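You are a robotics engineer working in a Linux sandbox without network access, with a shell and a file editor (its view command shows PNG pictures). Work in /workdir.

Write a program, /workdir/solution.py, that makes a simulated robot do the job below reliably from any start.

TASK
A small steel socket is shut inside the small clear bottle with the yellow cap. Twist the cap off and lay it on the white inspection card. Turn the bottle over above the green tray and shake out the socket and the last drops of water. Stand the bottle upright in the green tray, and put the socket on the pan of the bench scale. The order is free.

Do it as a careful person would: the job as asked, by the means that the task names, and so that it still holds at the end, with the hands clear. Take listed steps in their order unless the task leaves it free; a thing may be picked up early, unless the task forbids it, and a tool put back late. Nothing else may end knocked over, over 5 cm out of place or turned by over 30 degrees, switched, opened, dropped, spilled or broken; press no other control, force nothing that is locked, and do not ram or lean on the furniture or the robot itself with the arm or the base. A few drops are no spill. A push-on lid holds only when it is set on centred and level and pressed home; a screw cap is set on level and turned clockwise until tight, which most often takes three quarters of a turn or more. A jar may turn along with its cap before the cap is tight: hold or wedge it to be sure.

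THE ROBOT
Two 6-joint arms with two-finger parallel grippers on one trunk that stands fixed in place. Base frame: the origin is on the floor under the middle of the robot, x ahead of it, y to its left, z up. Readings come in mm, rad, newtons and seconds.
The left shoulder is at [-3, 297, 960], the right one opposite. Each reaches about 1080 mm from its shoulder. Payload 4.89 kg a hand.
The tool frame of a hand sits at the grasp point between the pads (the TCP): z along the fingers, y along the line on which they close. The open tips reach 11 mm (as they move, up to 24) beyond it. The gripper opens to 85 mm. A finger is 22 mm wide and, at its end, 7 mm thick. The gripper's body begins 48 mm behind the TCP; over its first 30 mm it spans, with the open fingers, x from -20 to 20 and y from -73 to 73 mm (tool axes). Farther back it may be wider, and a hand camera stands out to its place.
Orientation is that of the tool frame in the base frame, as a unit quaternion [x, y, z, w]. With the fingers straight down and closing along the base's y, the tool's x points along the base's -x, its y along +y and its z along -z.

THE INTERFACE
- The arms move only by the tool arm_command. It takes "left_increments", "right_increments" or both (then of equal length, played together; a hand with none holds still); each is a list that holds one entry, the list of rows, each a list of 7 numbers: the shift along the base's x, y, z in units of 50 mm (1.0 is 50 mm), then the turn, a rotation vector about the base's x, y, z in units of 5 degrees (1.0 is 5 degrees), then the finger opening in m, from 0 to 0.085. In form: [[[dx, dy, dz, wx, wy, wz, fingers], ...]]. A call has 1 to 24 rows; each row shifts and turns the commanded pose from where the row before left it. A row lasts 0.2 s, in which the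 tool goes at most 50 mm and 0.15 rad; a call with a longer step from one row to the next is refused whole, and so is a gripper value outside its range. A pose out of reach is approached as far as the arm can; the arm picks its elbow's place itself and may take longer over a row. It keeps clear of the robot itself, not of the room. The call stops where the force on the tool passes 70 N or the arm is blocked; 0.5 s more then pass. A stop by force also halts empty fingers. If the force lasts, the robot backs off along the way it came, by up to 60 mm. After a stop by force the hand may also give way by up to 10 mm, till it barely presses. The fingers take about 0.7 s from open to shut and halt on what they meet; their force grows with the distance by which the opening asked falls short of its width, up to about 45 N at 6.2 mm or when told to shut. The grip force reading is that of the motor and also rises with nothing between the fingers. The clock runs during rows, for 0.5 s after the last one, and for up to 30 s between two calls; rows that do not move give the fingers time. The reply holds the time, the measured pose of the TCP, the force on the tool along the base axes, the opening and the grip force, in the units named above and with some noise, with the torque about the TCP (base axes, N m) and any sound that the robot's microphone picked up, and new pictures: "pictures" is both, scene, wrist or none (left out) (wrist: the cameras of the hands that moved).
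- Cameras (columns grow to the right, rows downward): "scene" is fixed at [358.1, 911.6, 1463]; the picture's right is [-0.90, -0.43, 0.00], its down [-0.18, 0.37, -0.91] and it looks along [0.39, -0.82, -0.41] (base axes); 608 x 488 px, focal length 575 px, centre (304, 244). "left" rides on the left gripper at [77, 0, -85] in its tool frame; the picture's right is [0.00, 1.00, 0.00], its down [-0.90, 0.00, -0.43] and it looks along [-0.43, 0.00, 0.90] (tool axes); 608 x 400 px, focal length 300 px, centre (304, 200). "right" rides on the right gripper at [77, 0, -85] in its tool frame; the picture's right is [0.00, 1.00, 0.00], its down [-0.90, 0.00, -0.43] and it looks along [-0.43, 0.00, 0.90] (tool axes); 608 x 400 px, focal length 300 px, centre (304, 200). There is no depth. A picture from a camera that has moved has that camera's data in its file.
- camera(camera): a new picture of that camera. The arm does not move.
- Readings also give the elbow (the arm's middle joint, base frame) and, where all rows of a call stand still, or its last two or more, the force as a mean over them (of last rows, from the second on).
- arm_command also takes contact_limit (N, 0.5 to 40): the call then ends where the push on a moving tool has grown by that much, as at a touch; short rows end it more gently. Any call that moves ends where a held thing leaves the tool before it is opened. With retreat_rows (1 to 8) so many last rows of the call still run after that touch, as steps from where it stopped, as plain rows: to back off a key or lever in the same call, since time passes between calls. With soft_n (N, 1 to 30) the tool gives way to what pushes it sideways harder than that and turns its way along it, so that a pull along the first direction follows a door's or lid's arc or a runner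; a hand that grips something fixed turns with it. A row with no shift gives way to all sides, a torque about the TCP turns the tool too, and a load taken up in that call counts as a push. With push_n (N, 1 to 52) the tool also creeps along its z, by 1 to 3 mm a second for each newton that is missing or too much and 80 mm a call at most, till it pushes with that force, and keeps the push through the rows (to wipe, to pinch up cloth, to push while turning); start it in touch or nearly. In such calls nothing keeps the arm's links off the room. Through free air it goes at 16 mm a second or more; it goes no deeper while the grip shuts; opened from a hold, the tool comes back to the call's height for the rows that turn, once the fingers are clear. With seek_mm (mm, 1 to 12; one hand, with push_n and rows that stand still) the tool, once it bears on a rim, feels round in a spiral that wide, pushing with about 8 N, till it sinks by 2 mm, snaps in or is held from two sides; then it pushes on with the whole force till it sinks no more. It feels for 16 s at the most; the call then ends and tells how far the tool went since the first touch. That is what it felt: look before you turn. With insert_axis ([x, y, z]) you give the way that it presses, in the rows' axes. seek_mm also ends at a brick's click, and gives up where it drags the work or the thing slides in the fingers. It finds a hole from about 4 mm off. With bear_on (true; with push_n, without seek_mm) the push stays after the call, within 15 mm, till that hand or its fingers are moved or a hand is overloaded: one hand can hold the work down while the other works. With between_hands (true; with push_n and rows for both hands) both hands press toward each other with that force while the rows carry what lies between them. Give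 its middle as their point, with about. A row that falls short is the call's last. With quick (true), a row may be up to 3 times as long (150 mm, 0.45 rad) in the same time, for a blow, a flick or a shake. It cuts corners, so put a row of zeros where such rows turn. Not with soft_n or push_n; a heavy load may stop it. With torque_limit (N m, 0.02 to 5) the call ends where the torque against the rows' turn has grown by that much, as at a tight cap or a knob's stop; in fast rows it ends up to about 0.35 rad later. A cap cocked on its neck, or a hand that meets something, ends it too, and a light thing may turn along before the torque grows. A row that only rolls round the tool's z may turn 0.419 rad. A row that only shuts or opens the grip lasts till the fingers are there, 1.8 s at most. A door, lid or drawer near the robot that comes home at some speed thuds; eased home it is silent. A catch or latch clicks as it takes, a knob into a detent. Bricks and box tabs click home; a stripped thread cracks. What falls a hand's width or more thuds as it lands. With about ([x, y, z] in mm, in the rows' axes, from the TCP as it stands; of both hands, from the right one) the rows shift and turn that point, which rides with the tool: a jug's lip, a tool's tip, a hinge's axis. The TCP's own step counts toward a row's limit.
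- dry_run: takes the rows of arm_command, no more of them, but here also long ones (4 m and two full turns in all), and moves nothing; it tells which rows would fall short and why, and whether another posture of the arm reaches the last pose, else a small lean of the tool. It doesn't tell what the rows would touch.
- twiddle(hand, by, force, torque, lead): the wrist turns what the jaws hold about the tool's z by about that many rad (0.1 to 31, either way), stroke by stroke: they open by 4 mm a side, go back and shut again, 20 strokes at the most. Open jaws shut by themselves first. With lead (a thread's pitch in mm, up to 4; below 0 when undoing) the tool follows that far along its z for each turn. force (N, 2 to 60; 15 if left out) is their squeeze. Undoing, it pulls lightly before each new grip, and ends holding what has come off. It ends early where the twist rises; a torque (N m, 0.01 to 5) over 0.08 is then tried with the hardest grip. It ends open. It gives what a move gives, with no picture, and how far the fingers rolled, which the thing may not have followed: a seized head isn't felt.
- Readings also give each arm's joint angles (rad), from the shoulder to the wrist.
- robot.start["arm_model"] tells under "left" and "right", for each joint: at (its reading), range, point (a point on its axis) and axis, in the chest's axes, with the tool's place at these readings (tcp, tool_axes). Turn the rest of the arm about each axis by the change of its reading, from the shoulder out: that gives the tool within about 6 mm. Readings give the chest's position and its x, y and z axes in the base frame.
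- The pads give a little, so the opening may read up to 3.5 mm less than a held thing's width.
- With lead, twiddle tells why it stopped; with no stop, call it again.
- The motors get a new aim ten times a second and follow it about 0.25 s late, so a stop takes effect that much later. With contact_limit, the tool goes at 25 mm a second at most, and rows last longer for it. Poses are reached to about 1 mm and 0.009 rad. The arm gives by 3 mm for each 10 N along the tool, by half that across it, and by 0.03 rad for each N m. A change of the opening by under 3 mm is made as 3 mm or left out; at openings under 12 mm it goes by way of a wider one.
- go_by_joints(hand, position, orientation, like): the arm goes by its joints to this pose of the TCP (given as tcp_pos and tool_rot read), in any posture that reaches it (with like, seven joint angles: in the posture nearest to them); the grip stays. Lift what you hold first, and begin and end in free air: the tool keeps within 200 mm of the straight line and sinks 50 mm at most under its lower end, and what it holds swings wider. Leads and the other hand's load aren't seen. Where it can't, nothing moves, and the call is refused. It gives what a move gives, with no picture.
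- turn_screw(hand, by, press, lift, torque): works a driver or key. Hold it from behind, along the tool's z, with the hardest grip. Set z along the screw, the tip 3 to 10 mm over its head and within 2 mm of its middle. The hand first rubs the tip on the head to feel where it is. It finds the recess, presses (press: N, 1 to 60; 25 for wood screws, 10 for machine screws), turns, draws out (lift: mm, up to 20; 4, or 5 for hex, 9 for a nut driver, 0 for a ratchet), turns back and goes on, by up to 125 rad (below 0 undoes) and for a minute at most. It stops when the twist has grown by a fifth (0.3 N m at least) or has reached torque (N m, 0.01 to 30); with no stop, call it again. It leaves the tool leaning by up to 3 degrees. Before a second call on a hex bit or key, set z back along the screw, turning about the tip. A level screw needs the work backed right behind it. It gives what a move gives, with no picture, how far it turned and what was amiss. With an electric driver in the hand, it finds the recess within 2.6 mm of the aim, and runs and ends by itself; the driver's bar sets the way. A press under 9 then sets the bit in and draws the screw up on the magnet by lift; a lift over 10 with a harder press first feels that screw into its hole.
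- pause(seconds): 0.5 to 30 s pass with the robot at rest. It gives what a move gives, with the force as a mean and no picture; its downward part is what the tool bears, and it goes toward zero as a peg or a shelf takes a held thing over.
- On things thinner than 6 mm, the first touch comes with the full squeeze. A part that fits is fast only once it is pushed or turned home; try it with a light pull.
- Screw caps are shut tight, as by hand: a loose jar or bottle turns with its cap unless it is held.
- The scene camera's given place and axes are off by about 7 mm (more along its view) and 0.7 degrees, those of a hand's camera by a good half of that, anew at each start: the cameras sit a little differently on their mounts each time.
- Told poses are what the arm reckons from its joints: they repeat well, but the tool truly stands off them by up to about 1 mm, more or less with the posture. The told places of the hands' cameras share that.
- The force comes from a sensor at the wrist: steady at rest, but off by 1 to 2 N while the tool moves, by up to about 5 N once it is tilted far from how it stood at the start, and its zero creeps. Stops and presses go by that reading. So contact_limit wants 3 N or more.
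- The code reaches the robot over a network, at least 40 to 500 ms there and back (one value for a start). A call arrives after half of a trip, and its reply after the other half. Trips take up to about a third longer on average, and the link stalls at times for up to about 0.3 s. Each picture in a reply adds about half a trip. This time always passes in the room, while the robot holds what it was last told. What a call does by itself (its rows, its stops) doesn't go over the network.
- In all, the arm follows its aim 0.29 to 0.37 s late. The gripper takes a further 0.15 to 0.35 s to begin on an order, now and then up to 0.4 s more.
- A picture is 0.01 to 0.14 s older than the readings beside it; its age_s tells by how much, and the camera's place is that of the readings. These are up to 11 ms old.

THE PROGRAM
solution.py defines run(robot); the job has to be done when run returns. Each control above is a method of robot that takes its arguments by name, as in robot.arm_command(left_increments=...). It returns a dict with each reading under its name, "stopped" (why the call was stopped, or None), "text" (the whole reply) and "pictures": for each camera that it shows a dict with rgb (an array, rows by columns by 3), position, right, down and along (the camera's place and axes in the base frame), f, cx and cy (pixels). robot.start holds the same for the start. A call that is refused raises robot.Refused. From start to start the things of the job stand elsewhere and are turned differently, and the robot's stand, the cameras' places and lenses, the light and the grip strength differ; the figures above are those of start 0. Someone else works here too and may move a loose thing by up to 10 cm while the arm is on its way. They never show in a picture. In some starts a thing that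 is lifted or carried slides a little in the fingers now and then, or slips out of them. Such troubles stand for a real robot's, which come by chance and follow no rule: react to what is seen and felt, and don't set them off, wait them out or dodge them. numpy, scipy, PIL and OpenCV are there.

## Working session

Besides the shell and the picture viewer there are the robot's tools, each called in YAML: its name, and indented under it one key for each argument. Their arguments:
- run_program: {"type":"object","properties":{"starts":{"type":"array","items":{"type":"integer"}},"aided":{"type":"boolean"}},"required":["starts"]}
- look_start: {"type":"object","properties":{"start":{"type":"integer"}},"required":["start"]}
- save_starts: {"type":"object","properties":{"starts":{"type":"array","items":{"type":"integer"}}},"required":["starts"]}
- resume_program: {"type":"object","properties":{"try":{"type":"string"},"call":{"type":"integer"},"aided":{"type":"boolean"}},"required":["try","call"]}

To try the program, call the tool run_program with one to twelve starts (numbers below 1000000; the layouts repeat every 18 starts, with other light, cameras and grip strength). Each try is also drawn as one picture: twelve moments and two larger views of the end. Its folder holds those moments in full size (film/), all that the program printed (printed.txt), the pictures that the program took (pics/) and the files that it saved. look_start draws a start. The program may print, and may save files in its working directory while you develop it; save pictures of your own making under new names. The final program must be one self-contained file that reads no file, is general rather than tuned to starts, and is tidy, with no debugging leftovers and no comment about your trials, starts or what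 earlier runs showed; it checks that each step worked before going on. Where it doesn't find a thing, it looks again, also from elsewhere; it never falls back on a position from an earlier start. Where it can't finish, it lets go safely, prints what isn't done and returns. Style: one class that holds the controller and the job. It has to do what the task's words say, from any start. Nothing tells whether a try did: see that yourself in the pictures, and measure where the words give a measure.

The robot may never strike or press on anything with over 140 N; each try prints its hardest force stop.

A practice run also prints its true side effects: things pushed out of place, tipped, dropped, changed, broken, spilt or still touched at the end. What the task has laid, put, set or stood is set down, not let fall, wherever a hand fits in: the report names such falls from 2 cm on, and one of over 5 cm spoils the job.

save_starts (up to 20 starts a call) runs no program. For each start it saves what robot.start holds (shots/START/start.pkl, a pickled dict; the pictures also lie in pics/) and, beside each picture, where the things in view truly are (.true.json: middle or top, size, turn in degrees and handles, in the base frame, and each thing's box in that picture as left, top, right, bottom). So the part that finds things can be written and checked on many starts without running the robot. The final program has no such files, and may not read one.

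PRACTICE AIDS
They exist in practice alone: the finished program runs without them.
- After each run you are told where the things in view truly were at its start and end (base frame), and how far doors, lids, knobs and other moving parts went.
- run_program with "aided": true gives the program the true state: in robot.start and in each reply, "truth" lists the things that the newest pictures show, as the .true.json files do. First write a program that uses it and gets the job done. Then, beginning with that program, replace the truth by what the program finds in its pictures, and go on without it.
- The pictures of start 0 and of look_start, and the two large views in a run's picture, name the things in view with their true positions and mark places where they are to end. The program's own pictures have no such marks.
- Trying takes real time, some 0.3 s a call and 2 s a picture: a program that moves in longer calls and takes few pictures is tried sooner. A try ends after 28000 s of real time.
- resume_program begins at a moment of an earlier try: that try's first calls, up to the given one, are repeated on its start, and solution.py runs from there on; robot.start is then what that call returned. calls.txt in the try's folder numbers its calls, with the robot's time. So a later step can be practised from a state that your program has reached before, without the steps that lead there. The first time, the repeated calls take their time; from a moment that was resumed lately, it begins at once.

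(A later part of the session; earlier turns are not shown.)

```bash
cd /workdir; ls; ls dev; cat dev/p3_dev.py; cat dev/mk.sh; cat dev/sum.py
```

```text
__pycache__
dev
pics
runs
shots
solution.py
start0
base.py
e1.py
e2.py
e3.py
e4.py
e5.py
e6.py
e7.py
e8.py
fitfinger.py
fitfinger2.py
kin.py
lg.py
mk.sh
mkres.py
mont.py
p1_old.py
p1_vision.py
p2_job.py
p2_old.py
p3_dev.py
rect.py
sum.py
t1.py
t2.py
t3.py
t4.py
t5.py
t6.py
t7.py
t8.py
tools_dump.py
tv.py
v1.py
x1.py
x2.py
x3.py


# ---- development only
import pickle
np.set_printoptions(precision=1, suppress=True, linewidth=200)
WATCH = ('water bottle', 'card', 'green finished parts tray', '10 mm socket', 'bench scale pan', 'lid')


class Dev(SocketJob):
    def __init__(self, robot):
        self.LOG = []; self.TXT = []; self.tag = 'start'; self.last = {}; self.n = 0; self.T = {}
        super().__init__(robot)
        for c, p in robot.start['pictures'].items():
            self.keep(c, p, robot.start.get('truth'))

    def keep(self, c, p, tr):
        self.LOG.append(dict(tag=self.tag, n=self.n, cam=c, pic=dict(p, rgb=cv2.imencode('.png', p['rgb'])[1]), truth=tr or [],
                             mount=dict(self.mount), bench=self.bench, frames=dict(self.frames), aim=dict(self.aim), opening=dict(self.opening),
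                             hold=self.hold, bottle=self.bottle, socket=self.socket, st={k: v for k, v in self.state.items() if k not in ('pictures', 'truth', 'text', 'arm_model')}))
        for t in tr or []:
            n = t['name']
            if n in WATCH:
                x = np.array(t.get('centre', t.get('top')))
                self.T[n] = t
                if n not in self.last or np.linalg.norm(x - self.last[n]) > 3:
                    self.TXT.append(f"      [{len(self.LOG)-1}] truth {n} {x} yaw {t.get('yaw')} tilt {t.get('tilt')}")
                    self.last[n] = x

    def call(self, control, **a):
        import inspect
        names = [f.function for f in inspect.stack(0)[1:10]]
        names = [n for n in names if n not in ('play', 'follow', 'move', 'call', 'look', 'attempt', 'work', 'run', '<genexpr>', '<module>')]
        self.tag = '/'.join(names[:2])
        r = super().call(control, **a)
        self.n += 1
        if control == 'camera':
            self.keep(a['camera'], r['pictures'][a['camera']], r.get('truth'))
        else:
            h = a.get('hand') or ('left' if 'left_increments' in a else 'right')
            extra = [l for l in r['text'].split('chest axes')[-1].split('\n')[1:] if l.strip() and not l.startswith('stopped')]
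            self.TXT.append(f"{self.n} {r['time']:.1f} {self.tag} {h} {np.array(r[h+'_tcp_pos'])} w {r[h+'_grip_width']} F {r[h+'_wrist_force']} {(r['stopped'] or '')[:110]} {extra or ''}")
        return r

    def note(self, *a, look=None):
        if look:
            self.look(look); self.LOG[-1]['tag'] = a[0]
        self.TXT.append('   note ' + ' '.join(str(np.round(x, 2)) if not isinstance(x, str) else x for x in a))


def run(robot):
    job = Dev(robot)
    try:
        job.work()
        job.note('final', look='scene')
    finally:
        pickle.dump(job.LOG, open('log.pkl', 'wb'))
        open('log.txt', 'w').write('\n'.join(job.TXT) + '\n')
#!/bin/bash
# mk.sh dev | final [extra file]
cd /workdir
if [ "$1" = final ]; then cat dev/p1_vision.py dev/p2_job.py | grep -v '# DEV$' > solution.py
else cat dev/p1_vision.py dev/p2_job.py dev/p3_dev.py $2 > solution.py; fi
python3 -m py_compile solution.py && wc -l solution.py
import sys,glob,re
import numpy as np
for d in sorted(glob.glob(f'/workdir/runs/{sys.argv[1]}*'),key=lambda d:int(d.split('start')[-1])):
    t=open(d+'/log.txt').read().split('\n')
    f=lambda k:[l.split(k)[1].strip() for l in t if k in l]
    first=lambda k:' '.join(x.split()[0] for x in f(k))
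    odd=[l[:170] for l in t if re.match(r'\d',l) and re.search(r'\] \S',l.split(' F ')[-1]) and ('as was asked' not in l or 'carry_bottle' in l) and 'come off' not in l]
    H=np.array([[float(y) for y in x.split()] for x in f('note hold')]).reshape(-1,3)
    hs=[];
    for h in H[:,0]:
        if not hs or abs(h-hs[-1])>5: hs.append(round(h))
    print(d.split('/')[-1],'bench',first('note bench'),'hold',hs,'minsc',H[:,1].min() if len(H) else '','stood',f('note stood'),'standing',first('note standing'),'tips',f('note tips'),'pan',f('note on pan'))
    print('     scale',first('note scale'),'card',first('note card'),'tray',first('note tray'))
    for l in odd: print('    ',l)
```

```bash
cd /workdir; cat dev/p1_vision.py
```

```text
"""Get a steel socket out of a capped bottle and onto a bench scale.

The right hand works the cap from above while the left hand holds the bottle from the side.
The left hand then empties the bottle over the tray, stands it there and takes the socket
to the scale.  Lengths are in mm, angles in rad, and places in the robot's base frame.
"""
import cv2
import numpy as np
from scipy.ndimage import map_coordinates
from scipy.optimize import least_squares
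from scipy.spatial.transform import Rotation

LEFT, RIGHT = "left", "right"
UP = np.array([0.0, 0.0, 1.0])

# The things of the job.
BOTTLE_HEIGHT, BOTTLE_RADIUS, CAPPED_HEIGHT = 213.0, 32.0, 216.0
LABEL_TOP, LABEL_WIDTH, RING_HEIGHT = 111.0, 47.0, 200.0
WAIST = 105.0               # where the bottle is held, above its foot
CAP_HEIGHT, CAP_RADIUS = 13.0, 15.0
CARD_SIZE, CARD_HEIGHT = (127.0, 76.0), 2.0
TRAY_SIZE, TRAY_HEIGHT, TRAY_FLOOR, TRAY_WALL = (340.0, 250.0), 32.0, 4.0, 5.0
SCALE_SIZE, SCALE_HEIGHT = (220.0, 170.0), 18.0
PAN_SIZE, PAN_OFFSET = (170.0, 170.0), 18.0     # the scale's top beyond its display
SOCKET_LENGTH, SOCKET_RADIUS = 28.0, 8.5

# The hand, in its tool frame.
CAMERA_PLACE = np.array([76.8, 0.0, -84.7])
CAMERA_AXES = np.array([[0.0, 1.0, 0.0], [-0.9027, 0.0, -0.4302], [-0.4302, 0.0, 0.9027]])
FULL_OPENING = 85.0
TIP_REACH = 24.0            # of nearly shut fingers, beyond the TCP
FINGER_WIDTH, FINGER_THICKNESS = 22.0, 12.0
ARM_LENGTH, WRIST_LENGTH, WRIST_OFFSETS = 800.0, 242.0, (100.0, 133.0)


# ---------------------------------------------------------------------------- geometry

def heading(yaw):
    return np.array([np.cos(yaw), np.sin(yaw), 0.0])


def at_height(point, z):
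    return np.array([point[0], point[1], z], float)


def apart(a, b):
    """Level distance between two points."""
    return float(np.hypot(a[0] - b[0], a[1] - b[1]))


def from_above(yaw=0.0, lean=0.0):
    """Fingers down, leaning towards yaw; the camera sits behind them and looks that way too."""
    return Rotation.from_euler("ZY", [yaw, -lean]).as_matrix() @ np.diag([-1.0, 1.0, -1.0])


def from_side(yaw=0.0, roll=0.0):
    """Fingers level along yaw, with the camera on top until the hand is rolled."""
    level = np.column_stack([UP, heading(yaw - np.pi / 2), heading(yaw)])
    return level @ Rotation.from_rotvec(roll * UP).as_matrix()


def bearing(vector):
    return np.arctan2(vector[1], vector[0])


def wrapped(angle, period=2 * np.pi):
    return (angle + period / 2) % period - period / 2


def in_frame(frame, points):
    """Level coordinates of points in the frame (middle, yaw) of a thing."""
    middle, yaw = frame
    return (np.asarray(points) - middle) @ np.column_stack([heading(yaw), heading(yaw + np.pi / 2)])


def from_frame(frame, coordinates):
    """The points with these level coordinates in the frame (middle, yaw) of a thing."""
    middle, yaw = frame
    return middle + np.asarray(coordinates) @ np.array([heading(yaw), heading(yaw + np.pi / 2)])


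def covers(frame, size, points, margin=0.0):
    """Whether a rectangle of this size, grown by the margin, covers each of the points."""
    return (np.abs(in_frame(frame, points)) < np.array(size) / 2 + margin).all(-1)


def grid(*axes):
    return np.stack(np.meshgrid(*axes, indexing="ij"), -1).reshape(-1, len(axes))


def steps(span, step):
    return step * np.arange(-round(span / step), round(span / step) + 1)


# ---------------------------------------------------------------------------- pictures
# A view is a camera's picture as the robot gives it, with "axes" (right, down, along)
# and "clear", the mask of the pixels that the robot itself doesn't cover.

def project(view, points):
    local = (np.asarray(points) - view["position"]) @ view["axes"].T
    scale = view["f"] / np.maximum(local[..., 2:], 1.0)
    return local[..., :2] * scale + [view["cx"] - 0.5, view["cy"] - 0.5]


def ray(view, pixels):
    """Directions through the pixels, one unit long along the camera's axis."""
    offset = (np.asarray(pixels, float) + 0.5 - [view["cx"], view["cy"]]) / view["f"]
    return offset @ view["axes"][:2] + view["axes"][2]


def on_level(view, pixels, z):
    rays = ray(view, pixels)
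    return view["position"] + rays * (z - view["position"][2]) / np.minimum(rays[..., 2:], -1e-3)


def along_sight(view, point, z):
    """The point moved along the camera's line of sight to this height."""
    return on_level(view, project(view, point), z)


def sample(image, pixels):
    """Values of a one-channel image at the pixels; NaN outside it."""
    flat = pixels.reshape(len(pixels), -1, 2).astype(np.float32)
    values = cv2.remap(image, flat, None, cv2.INTER_LINEAR, borderValue=np.nan)
    return values.reshape(pixels.shape[:-1])


def channels(view, blur=0.7):
    return cv2.split(cv2.GaussianBlur(view["rgb"].astype(np.float32), (0, 0), blur))


def yellowness(view):
    r, g, b = channels(view)
    return (1.5 * g - 0.5 * r - b) / (r + 10) * (r > 0.93 * g) * (r > 60)


def greenness(view):
    r, g, b = channels(view)
    return (g - np.maximum(r, b)) / (g + 20)


def paleness(view):
    """Near 1 for white and for steel, about 0.65 for wood, 0 for dark things."""
    rgb = np.array(channels(view))
    return rgb.min(0) / (rgb.max(0) + 1) * np.clip((rgb.max(0) - 70) / 50, 0, 1)


def hide_hand(view, opening, holding):
    """Take the camera's own fingers, and what they hold, out of the clear mask."""
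    cover = np.zeros(view["clear"].shape, np.uint8)
    tip, gap = TIP_REACH + 2 - 13 * (opening / FULL_OPENING) ** 2, opening / 2
    inner, front = (0.0, 20.0) if holding else (gap - 2, 13.0)
    finger = [[front, inner, tip], [13, gap + 10, tip], [-13, inner, tip],
              [13, gap + 17, tip - 45], [-13, inner, tip - 45]]
    links = [[15, inner, tip - 40], [16, gap + 22, tip - 38], [-15, inner - 4, tip - 40],
             [22, 0.4 * gap + 56, -45], [22, 0.4 * gap + 56, -70], [-22, 0.4 * gap, -48]]
    for corners in (finger, links):
        for side in (-1, 1):
            points = view["tcp"] + np.multiply(corners, [1, side, 1]) @ view["tool"].T
            cv2.fillConvexPoly(cover, cv2.convexHull(project(view, points).astype(np.int32)), 1)
    view["clear"] &= cover == 0


def hide_rod(view, start, end, radius):
    """Take a round bar between two points out of the clear mask."""
    turn = np.linspace(0, 2 * np.pi, 12, endpoint=False)[:, None]
    axis = (end - start) / np.linalg.norm(end - start)
    across = np.linalg.svd(axis[None])[2][1:]
    ring = 1.04 * radius * (np.cos(turn) * across[0] + np.sin(turn) * across[1])
    points = np.vstack([start + ring, end + ring])
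    points = points[(points - view["position"]) @ view["axes"][2] > 20]
    if len(points) > 2:
        cover = np.zeros(view["clear"].shape, np.uint8)
        cv2.fillConvexPoly(cover, cv2.convexHull(project(view, points).astype(np.int32)), 1)
        view["clear"] &= cover == 0


def mount_error(pictures):
    """How far a hand camera sits off its told place, from the outline of the open fingertips."""
    light = np.max([picture["rgb"].max(2) for picture in pictures], 0).astype(np.float32)
    light = np.minimum(cv2.GaussianBlur(light, (0, 0), 0.6), 130)
    lens = dict(pictures[0], position=CAMERA_PLACE, axes=CAMERA_AXES)
    share = np.linspace(0.15, 0.85, 10)[:, None]
    points, outward = [], []
    for side in (-1, 1):
        y = side * FULL_OPENING / 2
        for ends in ([[9.5, y + side, 9], [9.5, y + 6 * side, 9]], [[9.5, y, 9], [-7, y, 9]],
                     [[-9.5, y, 5], [-9.5, y, -20]]):
            ends = np.array(ends)
            first, last = project(lens, ends)
            normal = (last - first)[::-1] * [1, -1] / np.linalg.norm(last - first)
            points.append(ends[0] + share * (ends[1] - ends[0]))
            outward.append(normal * np.sign(normal @ (first - project(lens, [0, y + 3 * side, 0]))))
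    points, outward = np.array(points), np.array(outward)[:, None]
    error = np.zeros(3)
    for span, step, gap in ((15, 1.5, 3.5), (2, 0.5, 1.5), (0.6, 0.15, 1.1)):
        trials = error + grid(*[steps(span, step)] * 3)
        pixels = project(lens, points - trials[:, None, None])
        contrast = sample(light, pixels + gap * outward) - sample(light, pixels - gap * outward)
        error = trials[np.nan_to_num(contrast).mean((1, 2)).argmax()]
    return error


def find_caps(view):
    """Middles of the tops of all level yellow caps in view, the best match first.

    The distance follows from the cap's size in the picture.
    """
    yellow = yellowness(view)
    plain = np.median(yellow[view["clear"]])
    mask = cv2.morphologyEx((yellow > plain + 0.135).astype(np.uint8), cv2.MORPH_OPEN,
                            np.ones((2, 2), np.uint8), anchor=(0, 0))
    mask = np.roll(mask, (1, 1), (0, 1))
    turn = np.linspace(0, 2 * np.pi, 48, endpoint=False)
    normals = np.column_stack([np.cos(turn), np.sin(turn)])
    rim = np.column_stack([CAP_RADIUS * normals, np.full(48, -1.5)])
    inside = cv2.erode(view["clear"].astype(np.uint8), np.ones((3, 3), np.uint8), borderValue=0)
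    found = []
    for contour in cv2.findContours(mask, cv2.RETR_EXTERNAL, cv2.CHAIN_APPROX_NONE)[0]:
        hull, edge = cv2.convexHull(contour), contour[:, 0]
        if cv2.contourArea(hull) < 120 or inside[edge[:, 1], edge[:, 0]].mean() < 0.9:
            continue
        blob = cv2.fillConvexPoly(np.zeros_like(mask), hull, 1) > 0
        if np.percentile(yellow[blob], 85) < plain + 0.19:
            continue
        extent = (edge @ normals.T).max(0)
        width = (extent[:24] + extent[24:]).min()
        guess = view["position"] + ray(view, edge.mean(0)) * 2 * CAP_RADIUS * view["f"] / width
        downward = project(view, guess - UP) - project(view, guess)
        downward = normals @ downward / np.linalg.norm(downward)

        def misfit(place):
            outline = project(view, place + np.vstack([rim, rim - (CAP_HEIGHT + 1) * UP]))
            return (outline @ normals.T).max(0) - extent

        # The top's outline tells most, but where glare washes it out the skirt's has to do.
        for half, rest, doubt in ((downward < 0.15, 0.15, 0.0), (downward > -0.15, 0.01, 0.03)):
            place = least_squares(lambda p: misfit(p)[half], guess).x
            flaw = np.sqrt(np.mean(misfit(place) ** 2 * np.where(half, 1.0, rest))) / width
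            if flaw < 0.05:
                found.append((flaw + doubt, place))
                break
    return [place for _, place in sorted(found, key=lambda entry: entry[0])]


def find_rectangle(view, feature, contrast, size, top, around, span, skirt=0.0):
    """Best fit (score, middle, yaw) of a level rectangle that outdoes its surround in a feature.

    A score of 1 means a step of at least `contrast` all round.  The sides that face the
    camera are looked for `skirt` lower down, at the foot of a box.
    """
    feature = np.where(view["clear"], feature, np.nan).astype(np.float32)
    half = np.array(size) / 2
    normals = np.repeat([[1.0, 0], [0, 1], [-1, 0], [0, -1]], 8, 0)
    outline = (normals + np.tile(np.linspace(-0.8, 0.8, 8), 4)[:, None] * normals[:, ::-1]) * half
    middle, yaw = np.array(around[:2], float), 0.0
    for reach, step, sweep, turn, gap in ((span, 8, 90, 4.5, 8), (10, 2, 5, 1.25, 4),
                                          (3, 0.75, 1.5, 0.5, 2)):
        places = middle + grid(steps(reach, step), steps(reach, step))
        yaws = yaw + np.radians(steps(sweep, turn))
        scores = np.empty((len(yaws), len(places)))
        for row, trial in enumerate(yaws):
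            spin = Rotation.from_rotvec(trial * UP).as_matrix()[:2, :2]
            edge, out = places[:, None] + outline @ spin.T, normals @ spin.T
            facing = ((view["position"][:2] - edge) * out).sum(-1, keepdims=True) > 0
            inner, outer = (sample(feature, project(view, np.concatenate(
                [edge + shift * out, top - skirt * facing], -1))) for shift in (-gap, gap))
            evidence = np.tanh(2 * (inner - outer) / contrast)
            seen = np.isfinite(evidence).sum(1)
            scores[row] = np.nansum(evidence, 1) / (0.6 * seen + 0.4 * len(outline))
        row, column = np.unravel_index(scores.argmax(), scores.shape)
        middle, yaw = places[column], yaws[row]
        if step == 2:
            score = scores.max()
    rows, columns = np.nonzero(scores > scores.max() - 0.02)
    return score, at_height(places[columns].mean(0), top), yaws[rows].mean()


def disc(size):
    return cv2.getStructuringElement(cv2.MORPH_ELLIPSE, (int(size) | 1,) * 2)


def sighting(view, blob, level, height):
    """A patch this high above a level, as (place on the level, yaw, length, width)."""
    points = on_level(view, np.argwhere(blob)[:, ::-1], level + height)[:, :2]
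    spread, axes = np.linalg.eigh(np.cov(points.T))
    width, length = np.sqrt(12 * np.maximum(spread, 0))
    return at_height(points.mean(0), level), np.arctan2(axes[1, 1], axes[0, 1]), length, width


def patches(view, mask, level):
    """The socket-sized patches of a mask, as (sighting, pixels, surrounding pixels)."""
    count, labels, stats, _ = cv2.connectedComponentsWithStats(mask)
    for label in range(1, count):
        if 15 <= stats[label, cv2.CC_STAT_AREA] <= 6000:
            hull = cv2.convexHull(cv2.findNonZero((labels == label).astype(np.uint8)))
            blob = cv2.fillConvexPoly(np.zeros_like(mask), hull, 1)
            seen = sighting(view, blob, level, SOCKET_RADIUS + 2)
            if 12 < seen[2] < 50 and 8.5 < seen[3] < 28 and view["clear"][blob > 0].mean() > 0.7:
                yield seen, blob > 0, cv2.dilate(blob, disc(9)) > blob


def find_steel_on_green(view, level):
    """Sightings of patches that aren't green but are ringed by green, the best match first."""
    r, g, _ = channels(view, 0.6)
    green = greenness(view) > 0.06
    mask = cv2.morphologyEx((g < 1.08 * r + 4).astype(np.uint8), cv2.MORPH_CLOSE, disc(3))
    found = []
    for seen, blob, surround in patches(view, mask, level):
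        tint = np.mean((g - r)[blob])
        if green[surround].mean() > 0.5 and tint < 12:
            flaw = abs(np.log(seen[2] * seen[3] / 400)) + max(0, tint + 5) / 10
            # A socket that stands on end mirrors the green with all but its top.
            found.append((flaw, seen if seen[2] > 20 else sighting(view, blob, level, SOCKET_LENGTH)))
    return [seen for _, seen in sorted(found, key=lambda entry: entry[0])]


def find_steel_on_pale(view, level):
    """Sightings of patches that are darker than the wood or metal round them, but glint."""
    r, g, b = channels(view, 0.6)
    light = np.log((r + g + b) / 3 + 20)
    per_mm = view["f"] / (view["position"][2] - level)
    mask = cv2.morphologyEx(light, cv2.MORPH_BLACKHAT, disc(22 * per_mm)) > 0.25
    mask = (mask & (greenness(view) < 0.06)).astype(np.uint8)
    mask = cv2.morphologyEx(cv2.morphologyEx(mask, cv2.MORPH_CLOSE, disc(8 * per_mm)),
                            cv2.MORPH_OPEN, disc(2 * per_mm))
    found = []
    for seen, blob, surround in patches(view, mask, level):
        core = cv2.erode(blob.astype(np.uint8), disc(5 * per_mm)) > 0
        if core.any() and seen[3] > 11 and np.mean((g - b)[core]) < 60:
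            plain = np.percentile(light[surround], 70)
            if np.percentile(light[blob], 10) < plain - 0.35 < np.percentile(light[core], 90):
                found.append(seen)
    return found


def find_bottle(view, waist, tool, spans, tilt=0.0):
    """Best fit (score, foot, axis) of the bottle nearby, from its label's lines and its ring.

    The bottle runs along the tool's x, give or take `tilt` about the tool's y.  It is looked
    for within `spans` (along itself, the tool's y and the tool's z) of the given waist.
    """
    light = np.log(channels(view)[0] + 15)
    lines = np.tanh(cv2.morphologyEx(light, cv2.MORPH_BLACKHAT, np.ones((17, 1), np.uint8)) / 0.35)
    wide_lines = cv2.blur(cv2.dilate(lines, np.ones((7, 3), np.uint8)), (3, 5))
    yellow = cv2.morphologyEx(yellowness(view), cv2.MORPH_TOPHAT, np.ones((61, 1), np.uint8))
    yellow = np.tanh(np.maximum(yellow - 0.08, 0) / 0.15)
    all_round = np.linspace(0, 2 * np.pi, 32, endpoint=False)
    front, flanks = np.linspace(np.pi, 2 * np.pi, 12), np.array([-0.4, 0, np.pi, np.pi + 0.4])

    def pose(trials):
        cos, sin = np.cos(trials[..., 3:]), np.sin(trials[..., 3:])
        axis, depth = cos * tool[:, 0] + sin * tool[:, 2], cos * tool[:, 2] - sin * tool[:, 0]
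        return waist + trials[..., 1:3] @ tool.T[1:] + (trials[..., :1] - WAIST) * axis, axis, depth

    def scores(trials, dark):
        foot, axis, depth = pose(trials[:, None])

        def arc(image, turn, height, radius, unseen):
            spokes = np.cos(turn)[:, None] * tool[:, 1] + np.sin(turn)[:, None] * depth
            pixels = project(view, foot + height * axis + radius * spokes)
            return np.nan_to_num(sample(image, pixels), nan=unseen).mean(1)

        label = (arc(dark, all_round, LABEL_TOP, BOTTLE_RADIUS, 0.25)
                 - 0.6 * arc(lines, all_round, LABEL_TOP - 3.5, BOTTLE_RADIUS, 0.2)
                 + 0.3 * arc(dark, all_round, LABEL_TOP - LABEL_WIDTH, BOTTLE_RADIUS, 0.25))
        ring = (arc(yellow, front, RING_HEIGHT, CAP_RADIUS - 0.5, 0.1)
                + 0.3 * arc(yellow, front - np.pi, RING_HEIGHT, CAP_RADIUS - 0.5, 0.1)
                - arc(yellow, flanks, RING_HEIGHT, CAP_RADIUS + 1.5, 0.0))
        strays = np.maximum(np.abs(trials[:, :3]) - spans, 0).sum(1)
        return label + 0.6 * ring - 0.35 * np.abs(trials[:, 3]) - 0.05 * strays

    trials = grid(steps(spans[0], 2), steps(spans[1], 3), steps(spans[2], 3), steps(tilt, 0.06))
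    fits = []
    for trial in trials[np.argsort(-scores(trials, wide_lines))[:30]]:
        for size in (1.5, 0.75, 0.75):
            near = trial + grid(*[steps(size, size)] * 3, steps(min(tilt, size / 40), size / 40))
            values = scores(near, lines)
            trial = near[values.argmax()]
        fits.append((values.max(), *pose(trial)[:2]))
    return max(fits, key=lambda fit: fit[0])
```

```bash
cd /workdir; sed -n 1,420p dev/p2_job.py
```

```text
# ---------------------------------------------------------------------------- the job

# What marks the flat things: feature, its least step, size, height and visible skirt.
FLAT_THINGS = {"card": (paleness, 0.10, CARD_SIZE, CARD_HEIGHT, 0.0),
               "scale": (paleness, 0.10, SCALE_SIZE, SCALE_HEIGHT, 0.0),
               "tray": (greenness, 0.12, TRAY_SIZE, TRAY_HEIGHT, TRAY_HEIGHT)}

# Places and leans from which each hand's camera takes in its half of the bench.
LOOKOUTS = {LEFT: [([600, 300, 1250], 0.1), ([560, 100, 1260], 0.2), ([560, 480, 1260], 0.2)],
            RIGHT: [([600, -340, 1280], 0.26), ([560, -150, 1280], 0.2), ([560, -520, 1280], 0.2)]}

# The left arm's joints with the hand pointing down, and with it level.
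DOWNWARD_POSTURE = [0.0, 0.1, 0.0, 1.2, 1.3, 1.57, 0.0]
LEVEL_POSTURE = [0.5, 0.3, 0.0, 1.5, 0.3, -1.3, 0.0]
LEVEL_REACH = 1020.0        # of the level left hand, from its arm's base
LOWEST_LEVEL_HAND = 58.0    # above the tray's floor, when pitched to clear the rim
OVERHEAD = 270.0            # above the bench, where a downward hand clears the bottle
CAP_GRIP = 12.0             # the TCP above the top of a gripped cap

# In the tray's frame.  The arm passes over the fourth corner, so the bottle isn't stood there.
POURING_SPOT = (-45, -30)
STANDING_SPOTS = ((110, 65), (110, -65), (-110, -65))


class SocketJob:
    """The controller of both arms and the steps of the job.

    A step raises RuntimeError when something goes wrong.  It is then begun again, and first
    finds and takes up whatever is no longer in hand.
    """

    def __init__(self, robot):
        self.robot = robot
        self.state = dict(robot.start)
        chest = np.array(robot.start["chest position"])
        self.base = {hand: chest + robot.start["arm_model"][hand]["point"][0] for hand in LOOKOUTS}
        self.aim = {hand: self.pose(hand) for hand in LOOKOUTS}
        self.opening = dict.fromkeys(LOOKOUTS, FULL_OPENING)
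        self.mount = {}         # how far each hand's camera sits off its told place
        self.bench = None       # height of the bench top
        self.frames = {}        # flat things as last seen: (middle of the top, yaw)
        self.unscrewed = False
        self.hold = WAIST       # how far above its foot the left hand has the bottle
        self.bottle = None      # its foot, while it stands in the tray
        self.socket = None      # where it was seen in the tray

    def work(self):
        plan = [("look over the bench", self.survey),
                ("twist the cap off", self.open_bottle),
                ("lay the cap on the card", self.lay_cap),
                ("shake the socket and the water out over the tray", self.empty_bottle),
                ("stand the bottle in the tray", self.stand_bottle),
                ("put the socket on the scale", self.weigh_socket),
                ("see that all is still in its place", self.confirm)]
        for index, (name, step) in enumerate(plan):
            if not self.attempt(name, step):
                for hand in (RIGHT, LEFT):
                    self.attempt(f"let go with the {hand} hand", lambda: self.let_go(hand), 2)
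                print("Not done: " + "; ".join(name for name, _ in plan[index:]))
                return
        print("The job is done.")

    def attempt(self, name, step, tries=4):
        for _ in range(tries):
            try:
                step()
                return True
            except (RuntimeError, self.robot.Refused) as trouble:
                print(f"Trying to {name}: {trouble}")
        return False

    # ------------------------------------------------------------------------ moving

    def call(self, control, **arguments):
        reply = getattr(self.robot, control)(**arguments)
        self.state.update(reply)
        return reply

    def pose(self, hand):
        return (np.array(self.state[hand + "_tcp_pos"], float),
                Rotation.from_quat(self.state[hand + "_tool_rot"]).as_matrix())

    def place(self, hand):
        return self.aim[hand][0]

    def holds(self, hand):
        return self.opening[hand] == 0 and self.state[hand + "_grip_width"] > 8

    def is_level(self, hand):
        return self.aim[hand][1][2, 2] > -0.5

    def play(self, hand, poses, **options):
        """Run one row to each pose.  Gives why the arm stopped early, or None."""
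        for first in range(0, len(poses), 24):
            rows = []
            for place, tool in poses[first:first + 24]:
                turn = Rotation.from_matrix(tool @ self.aim[hand][1].T).as_rotvec()
                rows.append(np.r_[(place - self.place(hand)) / 50, np.degrees(turn) / 5,
                                  self.opening[hand] / 1000].tolist())
                self.aim[hand] = place, tool
            stopped = self.call("arm_command", **{hand + "_increments": [rows]}, **options)["stopped"]
            if stopped or np.linalg.norm(self.pose(hand)[0] - self.place(hand)) > 8:
                self.aim[hand] = self.pose(hand)
                return stopped or "it fell short of its aim"
        return None

    def follow(self, hand, poses, **options):
        """Go through the poses.  Gives whether a move with a contact limit ended at a touch."""
        loaded = self.holds(hand)
        stopped = self.play(hand, poses, **options)
        if loaded and stopped:
            self.play(hand, [self.aim[hand]] * 2)
        if loaded and not self.holds(hand):
            raise RuntimeError(f"the {hand} hand lost what it held")
        if stopped and "contact_limit" not in options:
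            raise RuntimeError(f"the {hand} hand stopped: {stopped}")
        return bool(stopped)

    def move(self, hand, place=None, tool=None, step=35.0, **options):
        """Go in a straight line, turning evenly on the way."""
        start, axes = self.aim[hand]
        shift = np.zeros(3) if place is None else np.asarray(place, float) - start
        turn = np.zeros(3) if tool is None else Rotation.from_matrix(tool @ axes.T).as_rotvec()
        count = int(max(np.linalg.norm(shift) / step, np.linalg.norm(turn) / 0.12)) + 1
        shares = np.arange(1, count + 1) / count
        return self.follow(hand, [(start + share * shift,
                                   Rotation.from_rotvec(share * turn).as_matrix() @ axes)
                                  for share in shares], **options)

    def rise(self, hand, z, step=25.0):
        """Go straight up to this height, if the hand is below it."""
        place, tool = self.aim[hand]
        if place[2] < z - 1:
            place = at_height(place, z)
            self.move(hand, place if self.is_level(hand) else self.reachable(hand, place, tool),
                      step=step)

    def feel_down(self, hand, z, limit=3.0):
        """Sink gently to this height at most.  Gives whether the hand or its load touched."""
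        return self.move(hand, at_height(self.place(hand), z), step=1.2, contact_limit=limit)

    def grip(self, hand, opening):
        self.opening[hand] = opening
        self.play(hand, [self.aim[hand]] * 2)
        return self.state[hand + "_grip_width"]

    def reachable(self, hand, place, tool):
        """The place, drawn in towards the arm's base as far as a hand from above needs."""
        wrist = place - WRIST_LENGTH * tool[:, 2] - self.base[hand]
        limit = np.hypot(np.sqrt(ARM_LENGTH ** 2 - wrist[2] ** 2) + WRIST_OFFSETS[0],
                         WRIST_OFFSETS[1])
        return place - at_height(wrist, 0) * max(0.0, 1 - limit / np.hypot(*wrist[:2]))

    def hover(self, hand, place, tool=from_above(), step=35.0):
        self.move(hand, self.reachable(hand, np.asarray(place, float), tool), tool, step)

    def turn_wrist(self, place, tool, posture):
        """Take the left hand from pointing down to level or back, high above the bench."""
        self.call("go_by_joints", hand=LEFT, position=[float(value) for value in place],
                  orientation=Rotation.from_matrix(tool).as_quat().tolist(), like=posture)
        self.aim[LEFT] = self.pose(LEFT)

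    def let_go(self, hand):
        """Set down what the hand holds where it is, and draw the hand clear."""
        if not self.is_level(hand):
            if self.holds(hand):
                self.feel_down(hand, self.bench + TIP_REACH)
            self.grip(hand, FULL_OPENING)
            self.rise(hand, 1200)
        elif self.holds(hand):
            if self.aim[hand][1][2, 0] < 0.98:
                self.carry_bottle(self.in_tray(POURING_SPOT))
            self.feel_down(hand, self.bench + LOWEST_LEVEL_HAND + 25, limit=4)
            self.release_bottle()

    # ------------------------------------------------------------------------ looking

    def look(self, camera):
        """A new view, with the camera's place corrected and the robot masked."""
        view = dict(self.call("camera", camera=camera)["pictures"][camera])
        view["axes"] = np.array([view["right"], view["down"], view["along"]])
        view["clear"] = np.ones(view["rgb"].shape[:2], bool)
        for hand in LOOKOUTS:
            place, tool = self.aim[hand]
            if hand == camera:
                view["tool"] = view["axes"].T @ CAMERA_AXES
                view["tcp"] = view["position"] - view["tool"] @ CAMERA_PLACE
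                view["position"] = view["position"] + view["tool"] @ self.mount[hand]
                hide_hand(view, self.state[hand + "_grip_width"], self.holds(hand))
            else:
                hide_rod(view, place - 20 * tool[:, 2], place - 300 * tool[:, 2], 60)
        if self.bottle is not None:
            hide_rod(view, self.bottle, self.bottle + BOTTLE_HEIGHT * UP, BOTTLE_RADIUS + 2)
        elif camera != LEFT and self.is_level(LEFT) and self.holds(LEFT):
            place, tool = self.aim[LEFT]
            hide_rod(view, place - (self.hold + 8) * tool[:, 0],
                     place + (BOTTLE_HEIGHT - self.hold) * tool[:, 0], BOTTLE_RADIUS + 6)
        return view

    def lookouts(self, hand, places=(), height=OVERHEAD):
        """Views from above each of the places, and then of the hand's half of the bench."""
        poses = [(at_height(place, self.bench + height), 0.0) for place in places]
        for place, lean in poses + LOOKOUTS[hand]:
            self.rise(hand, 1150)
            self.hover(hand, place, from_above(0, lean))
            yield self.look(hand)

    def spot(self, name, view, span=None):
        """Look for a flat thing within span of its last place, or all over the view."""
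        feature, contrast, size, height, skirt = FLAT_THINGS[name]
        top = self.bench + height
        if span is None or name not in self.frames:
            around, span = on_level(view, [view["cx"], view["cy"]], top), 300
        else:
            around = self.frames[name][0]
        score, middle, yaw = find_rectangle(view, feature(view), contrast, size, top, around,
                                            span, skirt)
        self.note(name, score, middle, yaw)  # DEV
        if score > 0.65:
            self.frames[name] = middle, wrapped(yaw, np.pi)
        return score > 0.65

    def search(self, name, hand):
        if not any(self.spot(name, view) for view in self.lookouts(hand)):
            raise RuntimeError(f"the {name} isn't to be seen")

    def settle_over(self, name, hand, offsets, goal):
        """Come down over goal() on a flat thing, looking anew at each offset from it."""
        if name not in self.frames:
            self.search(name, hand)
        for offset in offsets:
            for _ in range(4):
                aimed = goal()
                self.hover(hand, aimed + offset)
                if not self.spot(name, self.look(hand), 130):
                    del self.frames[name]
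                    raise RuntimeError(f"the {name} is no longer where it was")
                if apart(goal(), aimed) < 10:
                    break

    def watch_tray(self):
        """A view of the tray from the right hand, which keeps clear of the left."""
        self.rise(RIGHT, 1150)
        for x in (620, 700, 540):
            self.move(RIGHT, [x, min(self.frames["tray"][0][1] - 380, -40), 1250],
                      from_above(1.22, 0.44))
            view = self.look(RIGHT)
            if self.spot("tray", view, 130):
                if "scale" not in self.frames:
                    self.spot("scale", view)
                return view
        raise RuntimeError("the tray isn't to be seen")

    def in_tray(self, coordinates):
        """A point on the tray's floor."""
        return at_height(from_frame(self.frames["tray"], coordinates), self.bench + TRAY_FLOOR)

    def pan(self):
        """The frame of the scale's pan."""
        return from_frame(self.frames["scale"], (PAN_OFFSET, 0)), self.frames["scale"][1]

    def ground(self, points, walls=False):
        """Height of what lies under each point; on request with the tray's walls and a margin."""
        heights = np.zeros(np.shape(points)[:-1])
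        for name, (_, _, size, height, _) in FLAT_THINGS.items():
            if name in self.frames:
                heights = np.where(covers(self.frames[name], size, points, 2 * walls), height, heights)
        floor = covers(self.frames["tray"], TRAY_SIZE, points, -(TRAY_WALL + 2) * walls)
        return self.bench + np.where(floor, TRAY_FLOOR, heights)

    def survey(self):
        for hand, ((place, lean), *_) in LOOKOUTS.items():
            self.hover(hand, place, from_above(0, lean))
            picture = self.call("camera", camera=hand)["pictures"][hand]
            self.mount[hand] = mount_error([picture, self.robot.start["pictures"][hand]])

    # ------------------------------------------------------------------------ small things

    def tips_pose(self, hand, place, yaw):
        """Place, tool and lean of fingertips just clear of a point, leaning only to reach it."""
        above = place + 80 * UP
        short = above - self.reachable(hand, above, from_above())
        lean = np.linalg.norm(short) / (WRIST_LENGTH + 50) / max(np.cos(yaw - bearing(short)), 0.01)
        return place + (3 + FINGER_WIDTH / 2 * np.sin(lean)) * UP, from_above(yaw, lean), lean

    def plan_grip(self, hand, place, yaw, length, width):
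        """The best (fingertips' place, tool, opening) to pinch a small thing.

        Where the fingers have no room, it is a pose to set them shut on top of the thing.
        """
        options = []
        for skew, gap, shift in grid(np.radians(np.arange(-180, 180, 15)), [10, 6, 4], steps(8, 4)):
            turn = wrapped(yaw + skew)
            opening = length * abs(np.sin(skew)) + width * abs(np.cos(skew)) + 2 * gap
            frame = place + shift * heading(turn), turn
            swept = from_frame(frame, grid([-1, 0, 1], np.linspace(-1, 1, 13))
                               * [FINGER_WIDTH / 2, opening / 2 + FINGER_THICKNESS])
            body = from_frame(frame, [(-70, 0), (0, -35), (0, 35)])
            spare = 30 if self.bottle is None else min(
                apart(part, self.bottle) - BOTTLE_RADIUS - 40 for part in body)
            if abs(turn) < 2.4 and spare > 0 and self.ground(swept, True).max() < place[2] + 3:
                tips, tool, lean = self.tips_pose(hand, frame[0], turn)
                cost = (6 * abs(np.sin(2 * skew)) + 3 * abs(np.sin(skew)) + 0.3 * (10 - gap)
                        + 0.2 * abs(shift) + 0.3 * abs(turn) + 0.05 * max(0, 30 - spare) + 10 * lean)
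                if lean < 0.45:
                    options.append((cost, tips, tool, opening))
        if options:
            return min(options, key=lambda option: option[0])[1:]
        tray = self.frames["tray"]
        if not covers(tray, TRAY_SIZE, place):
            raise RuntimeError("there's no room for the fingers")
        room = np.array(TRAY_SIZE) / 2 - TRAY_WALL - [FINGER_WIDTH / 2 + 3, FINGER_THICKNESS]
        place = self.in_tray(np.clip(in_frame(tray, place), -room, room))
        return (*self.tips_pose(hand, place + 6 * UP, tray[1])[:2], 0)

    def pick_up(self, hand, seen, find):
        """Come down over a small thing, looking anew at each height.  Gives whether it is held."""
        self.rise(hand, self.bench + OVERHEAD)
        for height in (OVERHEAD, 120, 70, 70, 70):
            tips, tool, opening = self.plan_grip(hand, *seen)
            place = tips - height * tool[:, 2]
            if height == 70 and np.linalg.norm(place - self.place(hand)) < 4:
                break
            self.hover(hand, place, tool)
            near = [other for other in find(self.look(hand)) if apart(other[0], seen[0]) < 40]
            if not near:
                return False
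            seen = near[0]
            self.note("seen", *seen)  # DEV
        self.grip(hand, opening)
        self.move(hand, tips - (TIP_REACH + TRAY_HEIGHT) * tool[:, 2], tool)
        place = tips - TIP_REACH * tool[:, 2]
        touched = self.move(hand, place, step=1.2, contact_limit=3)
        self.note("tips", self.place(hand) - place, opening, tool[2, 2], look=hand)  # DEV
        if opening == 0:
            inward = self.in_tray((0, 0)) - seen[0]
            along = heading(seen[1]) * np.sign(heading(seen[1]) @ inward)
            self.move(hand, self.place(hand) + 25 * along + 8 * heading(bearing(inward)), step=3)
        elif np.linalg.norm(self.place(hand) - place) < 4:
            self.move(hand, self.place(hand) + 2 * touched * UP)
            if 10 < self.grip(hand, 0) < 35:
                return True
            self.grip(hand, opening)
        self.move(hand, self.place(hand) - 50 * tool[:, 2])
        self.grip(hand, 56)
        return False

    def fetch(self, hand, name, find, places):
        """Look for a small thing from one place after another, and lift it clear of the tray."""
        self.grip(hand, 56)
        if not any(self.pick_up(hand, seen, find)
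                   for view in self.lookouts(hand, places) for seen in find(view)):
            raise RuntimeError(f"the {name} isn't to be had")
        self.rise(hand, self.bench + TRAY_HEIGHT + TIP_REACH + 20, step=12)

    # ------------------------------------------------------------------------ the cap

    def caps_in_reach(self, view):
        return [cap for cap in find_caps(view) if apart(cap, self.base[RIGHT]) < 950
                and apart(cap, self.base[LEFT]) < 1250]

    def loose_caps(self, view):
        """Sightings of a cap that lies on the bench or on a flat thing."""
        found = []
        for cap in self.caps_in_reach(view):
            level = self.ground(along_sight(view, cap, self.bench + CAP_HEIGHT))
            if abs(cap[2] - level) < 70:
                place = at_height(along_sight(view, cap, level + CAP_HEIGHT), level)
                found.append((place, 0.0, 2 * CAP_RADIUS, 2 * CAP_RADIUS))
        return found

    def centre_over_cap(self, cap, height, top=None):
        """Hover over a cap until two looks in a row agree on its place."""
        for _ in range(5):
            self.hover(RIGHT, cap + height * UP)
            view = self.look(RIGHT)
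            caps = [other if top is None else along_sight(view, other, top)
                    for other in self.caps_in_reach(view) if np.linalg.norm(other - cap) < 140]
            if not caps:
                break
            before, cap = cap, min(caps, key=lambda other: np.linalg.norm(other - cap))
            self.note("cap", cap)  # DEV
            if apart(before, cap) < 4:
                return cap
        raise RuntimeError("the cap is no longer where it was")

    def grip_bottle_cap(self, cap):
        """Feel how high the cap on the bottle is, and shut the right hand on it."""
        cap = self.centre_over_cap(cap, 90)
        self.grip(RIGHT, 0)
        self.move(RIGHT, cap + (TIP_REACH + 14) * UP, step=15)
        if not self.feel_down(RIGHT, cap[2] + TIP_REACH - 14):
            raise RuntimeError("the fingers missed the cap")
        top = self.place(RIGHT)[2] - TIP_REACH
        self.rise(RIGHT, top + 42)
        self.grip(RIGHT, 56)
        cap = self.centre_over_cap(at_height(cap, top), 42, top)
        self.move(RIGHT, cap + 30 * UP)
        blocked = self.move(RIGHT, cap + CAP_GRIP * UP, step=4, contact_limit=4)
        if blocked or not 27 < self.grip(RIGHT, 0) < 35:
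            self.grip(RIGHT, 56)
            raise RuntimeError("the fingers didn't get round the cap")
        if not self.holds(LEFT):
            self.bench = top - CAPPED_HEIGHT
            self.note("bench", self.bench)  # DEV

    def grip_bottle(self, waist):
        """Shut the level left hand round the bottle, coming from its arm's base."""
        yaw = bearing(waist - self.base[LEFT])
        self.grip(LEFT, FULL_OPENING)
        if not self.is_level(LEFT):
            self.turn_wrist([600, 50, 1220], from_side(yaw), LEVEL_POSTURE)
        self.move(LEFT, waist - 200 * heading(yaw) + 60 * UP, from_side(yaw))
        self.move(LEFT, waist - 70 * heading(yaw))
        self.move(LEFT, waist - 3 * heading(yaw), step=15)
        if not 52 < self.grip(LEFT, 0) < 68:
            self.grip(LEFT, FULL_OPENING)
            self.move(LEFT, waist - 120 * heading(yaw), step=20)
```

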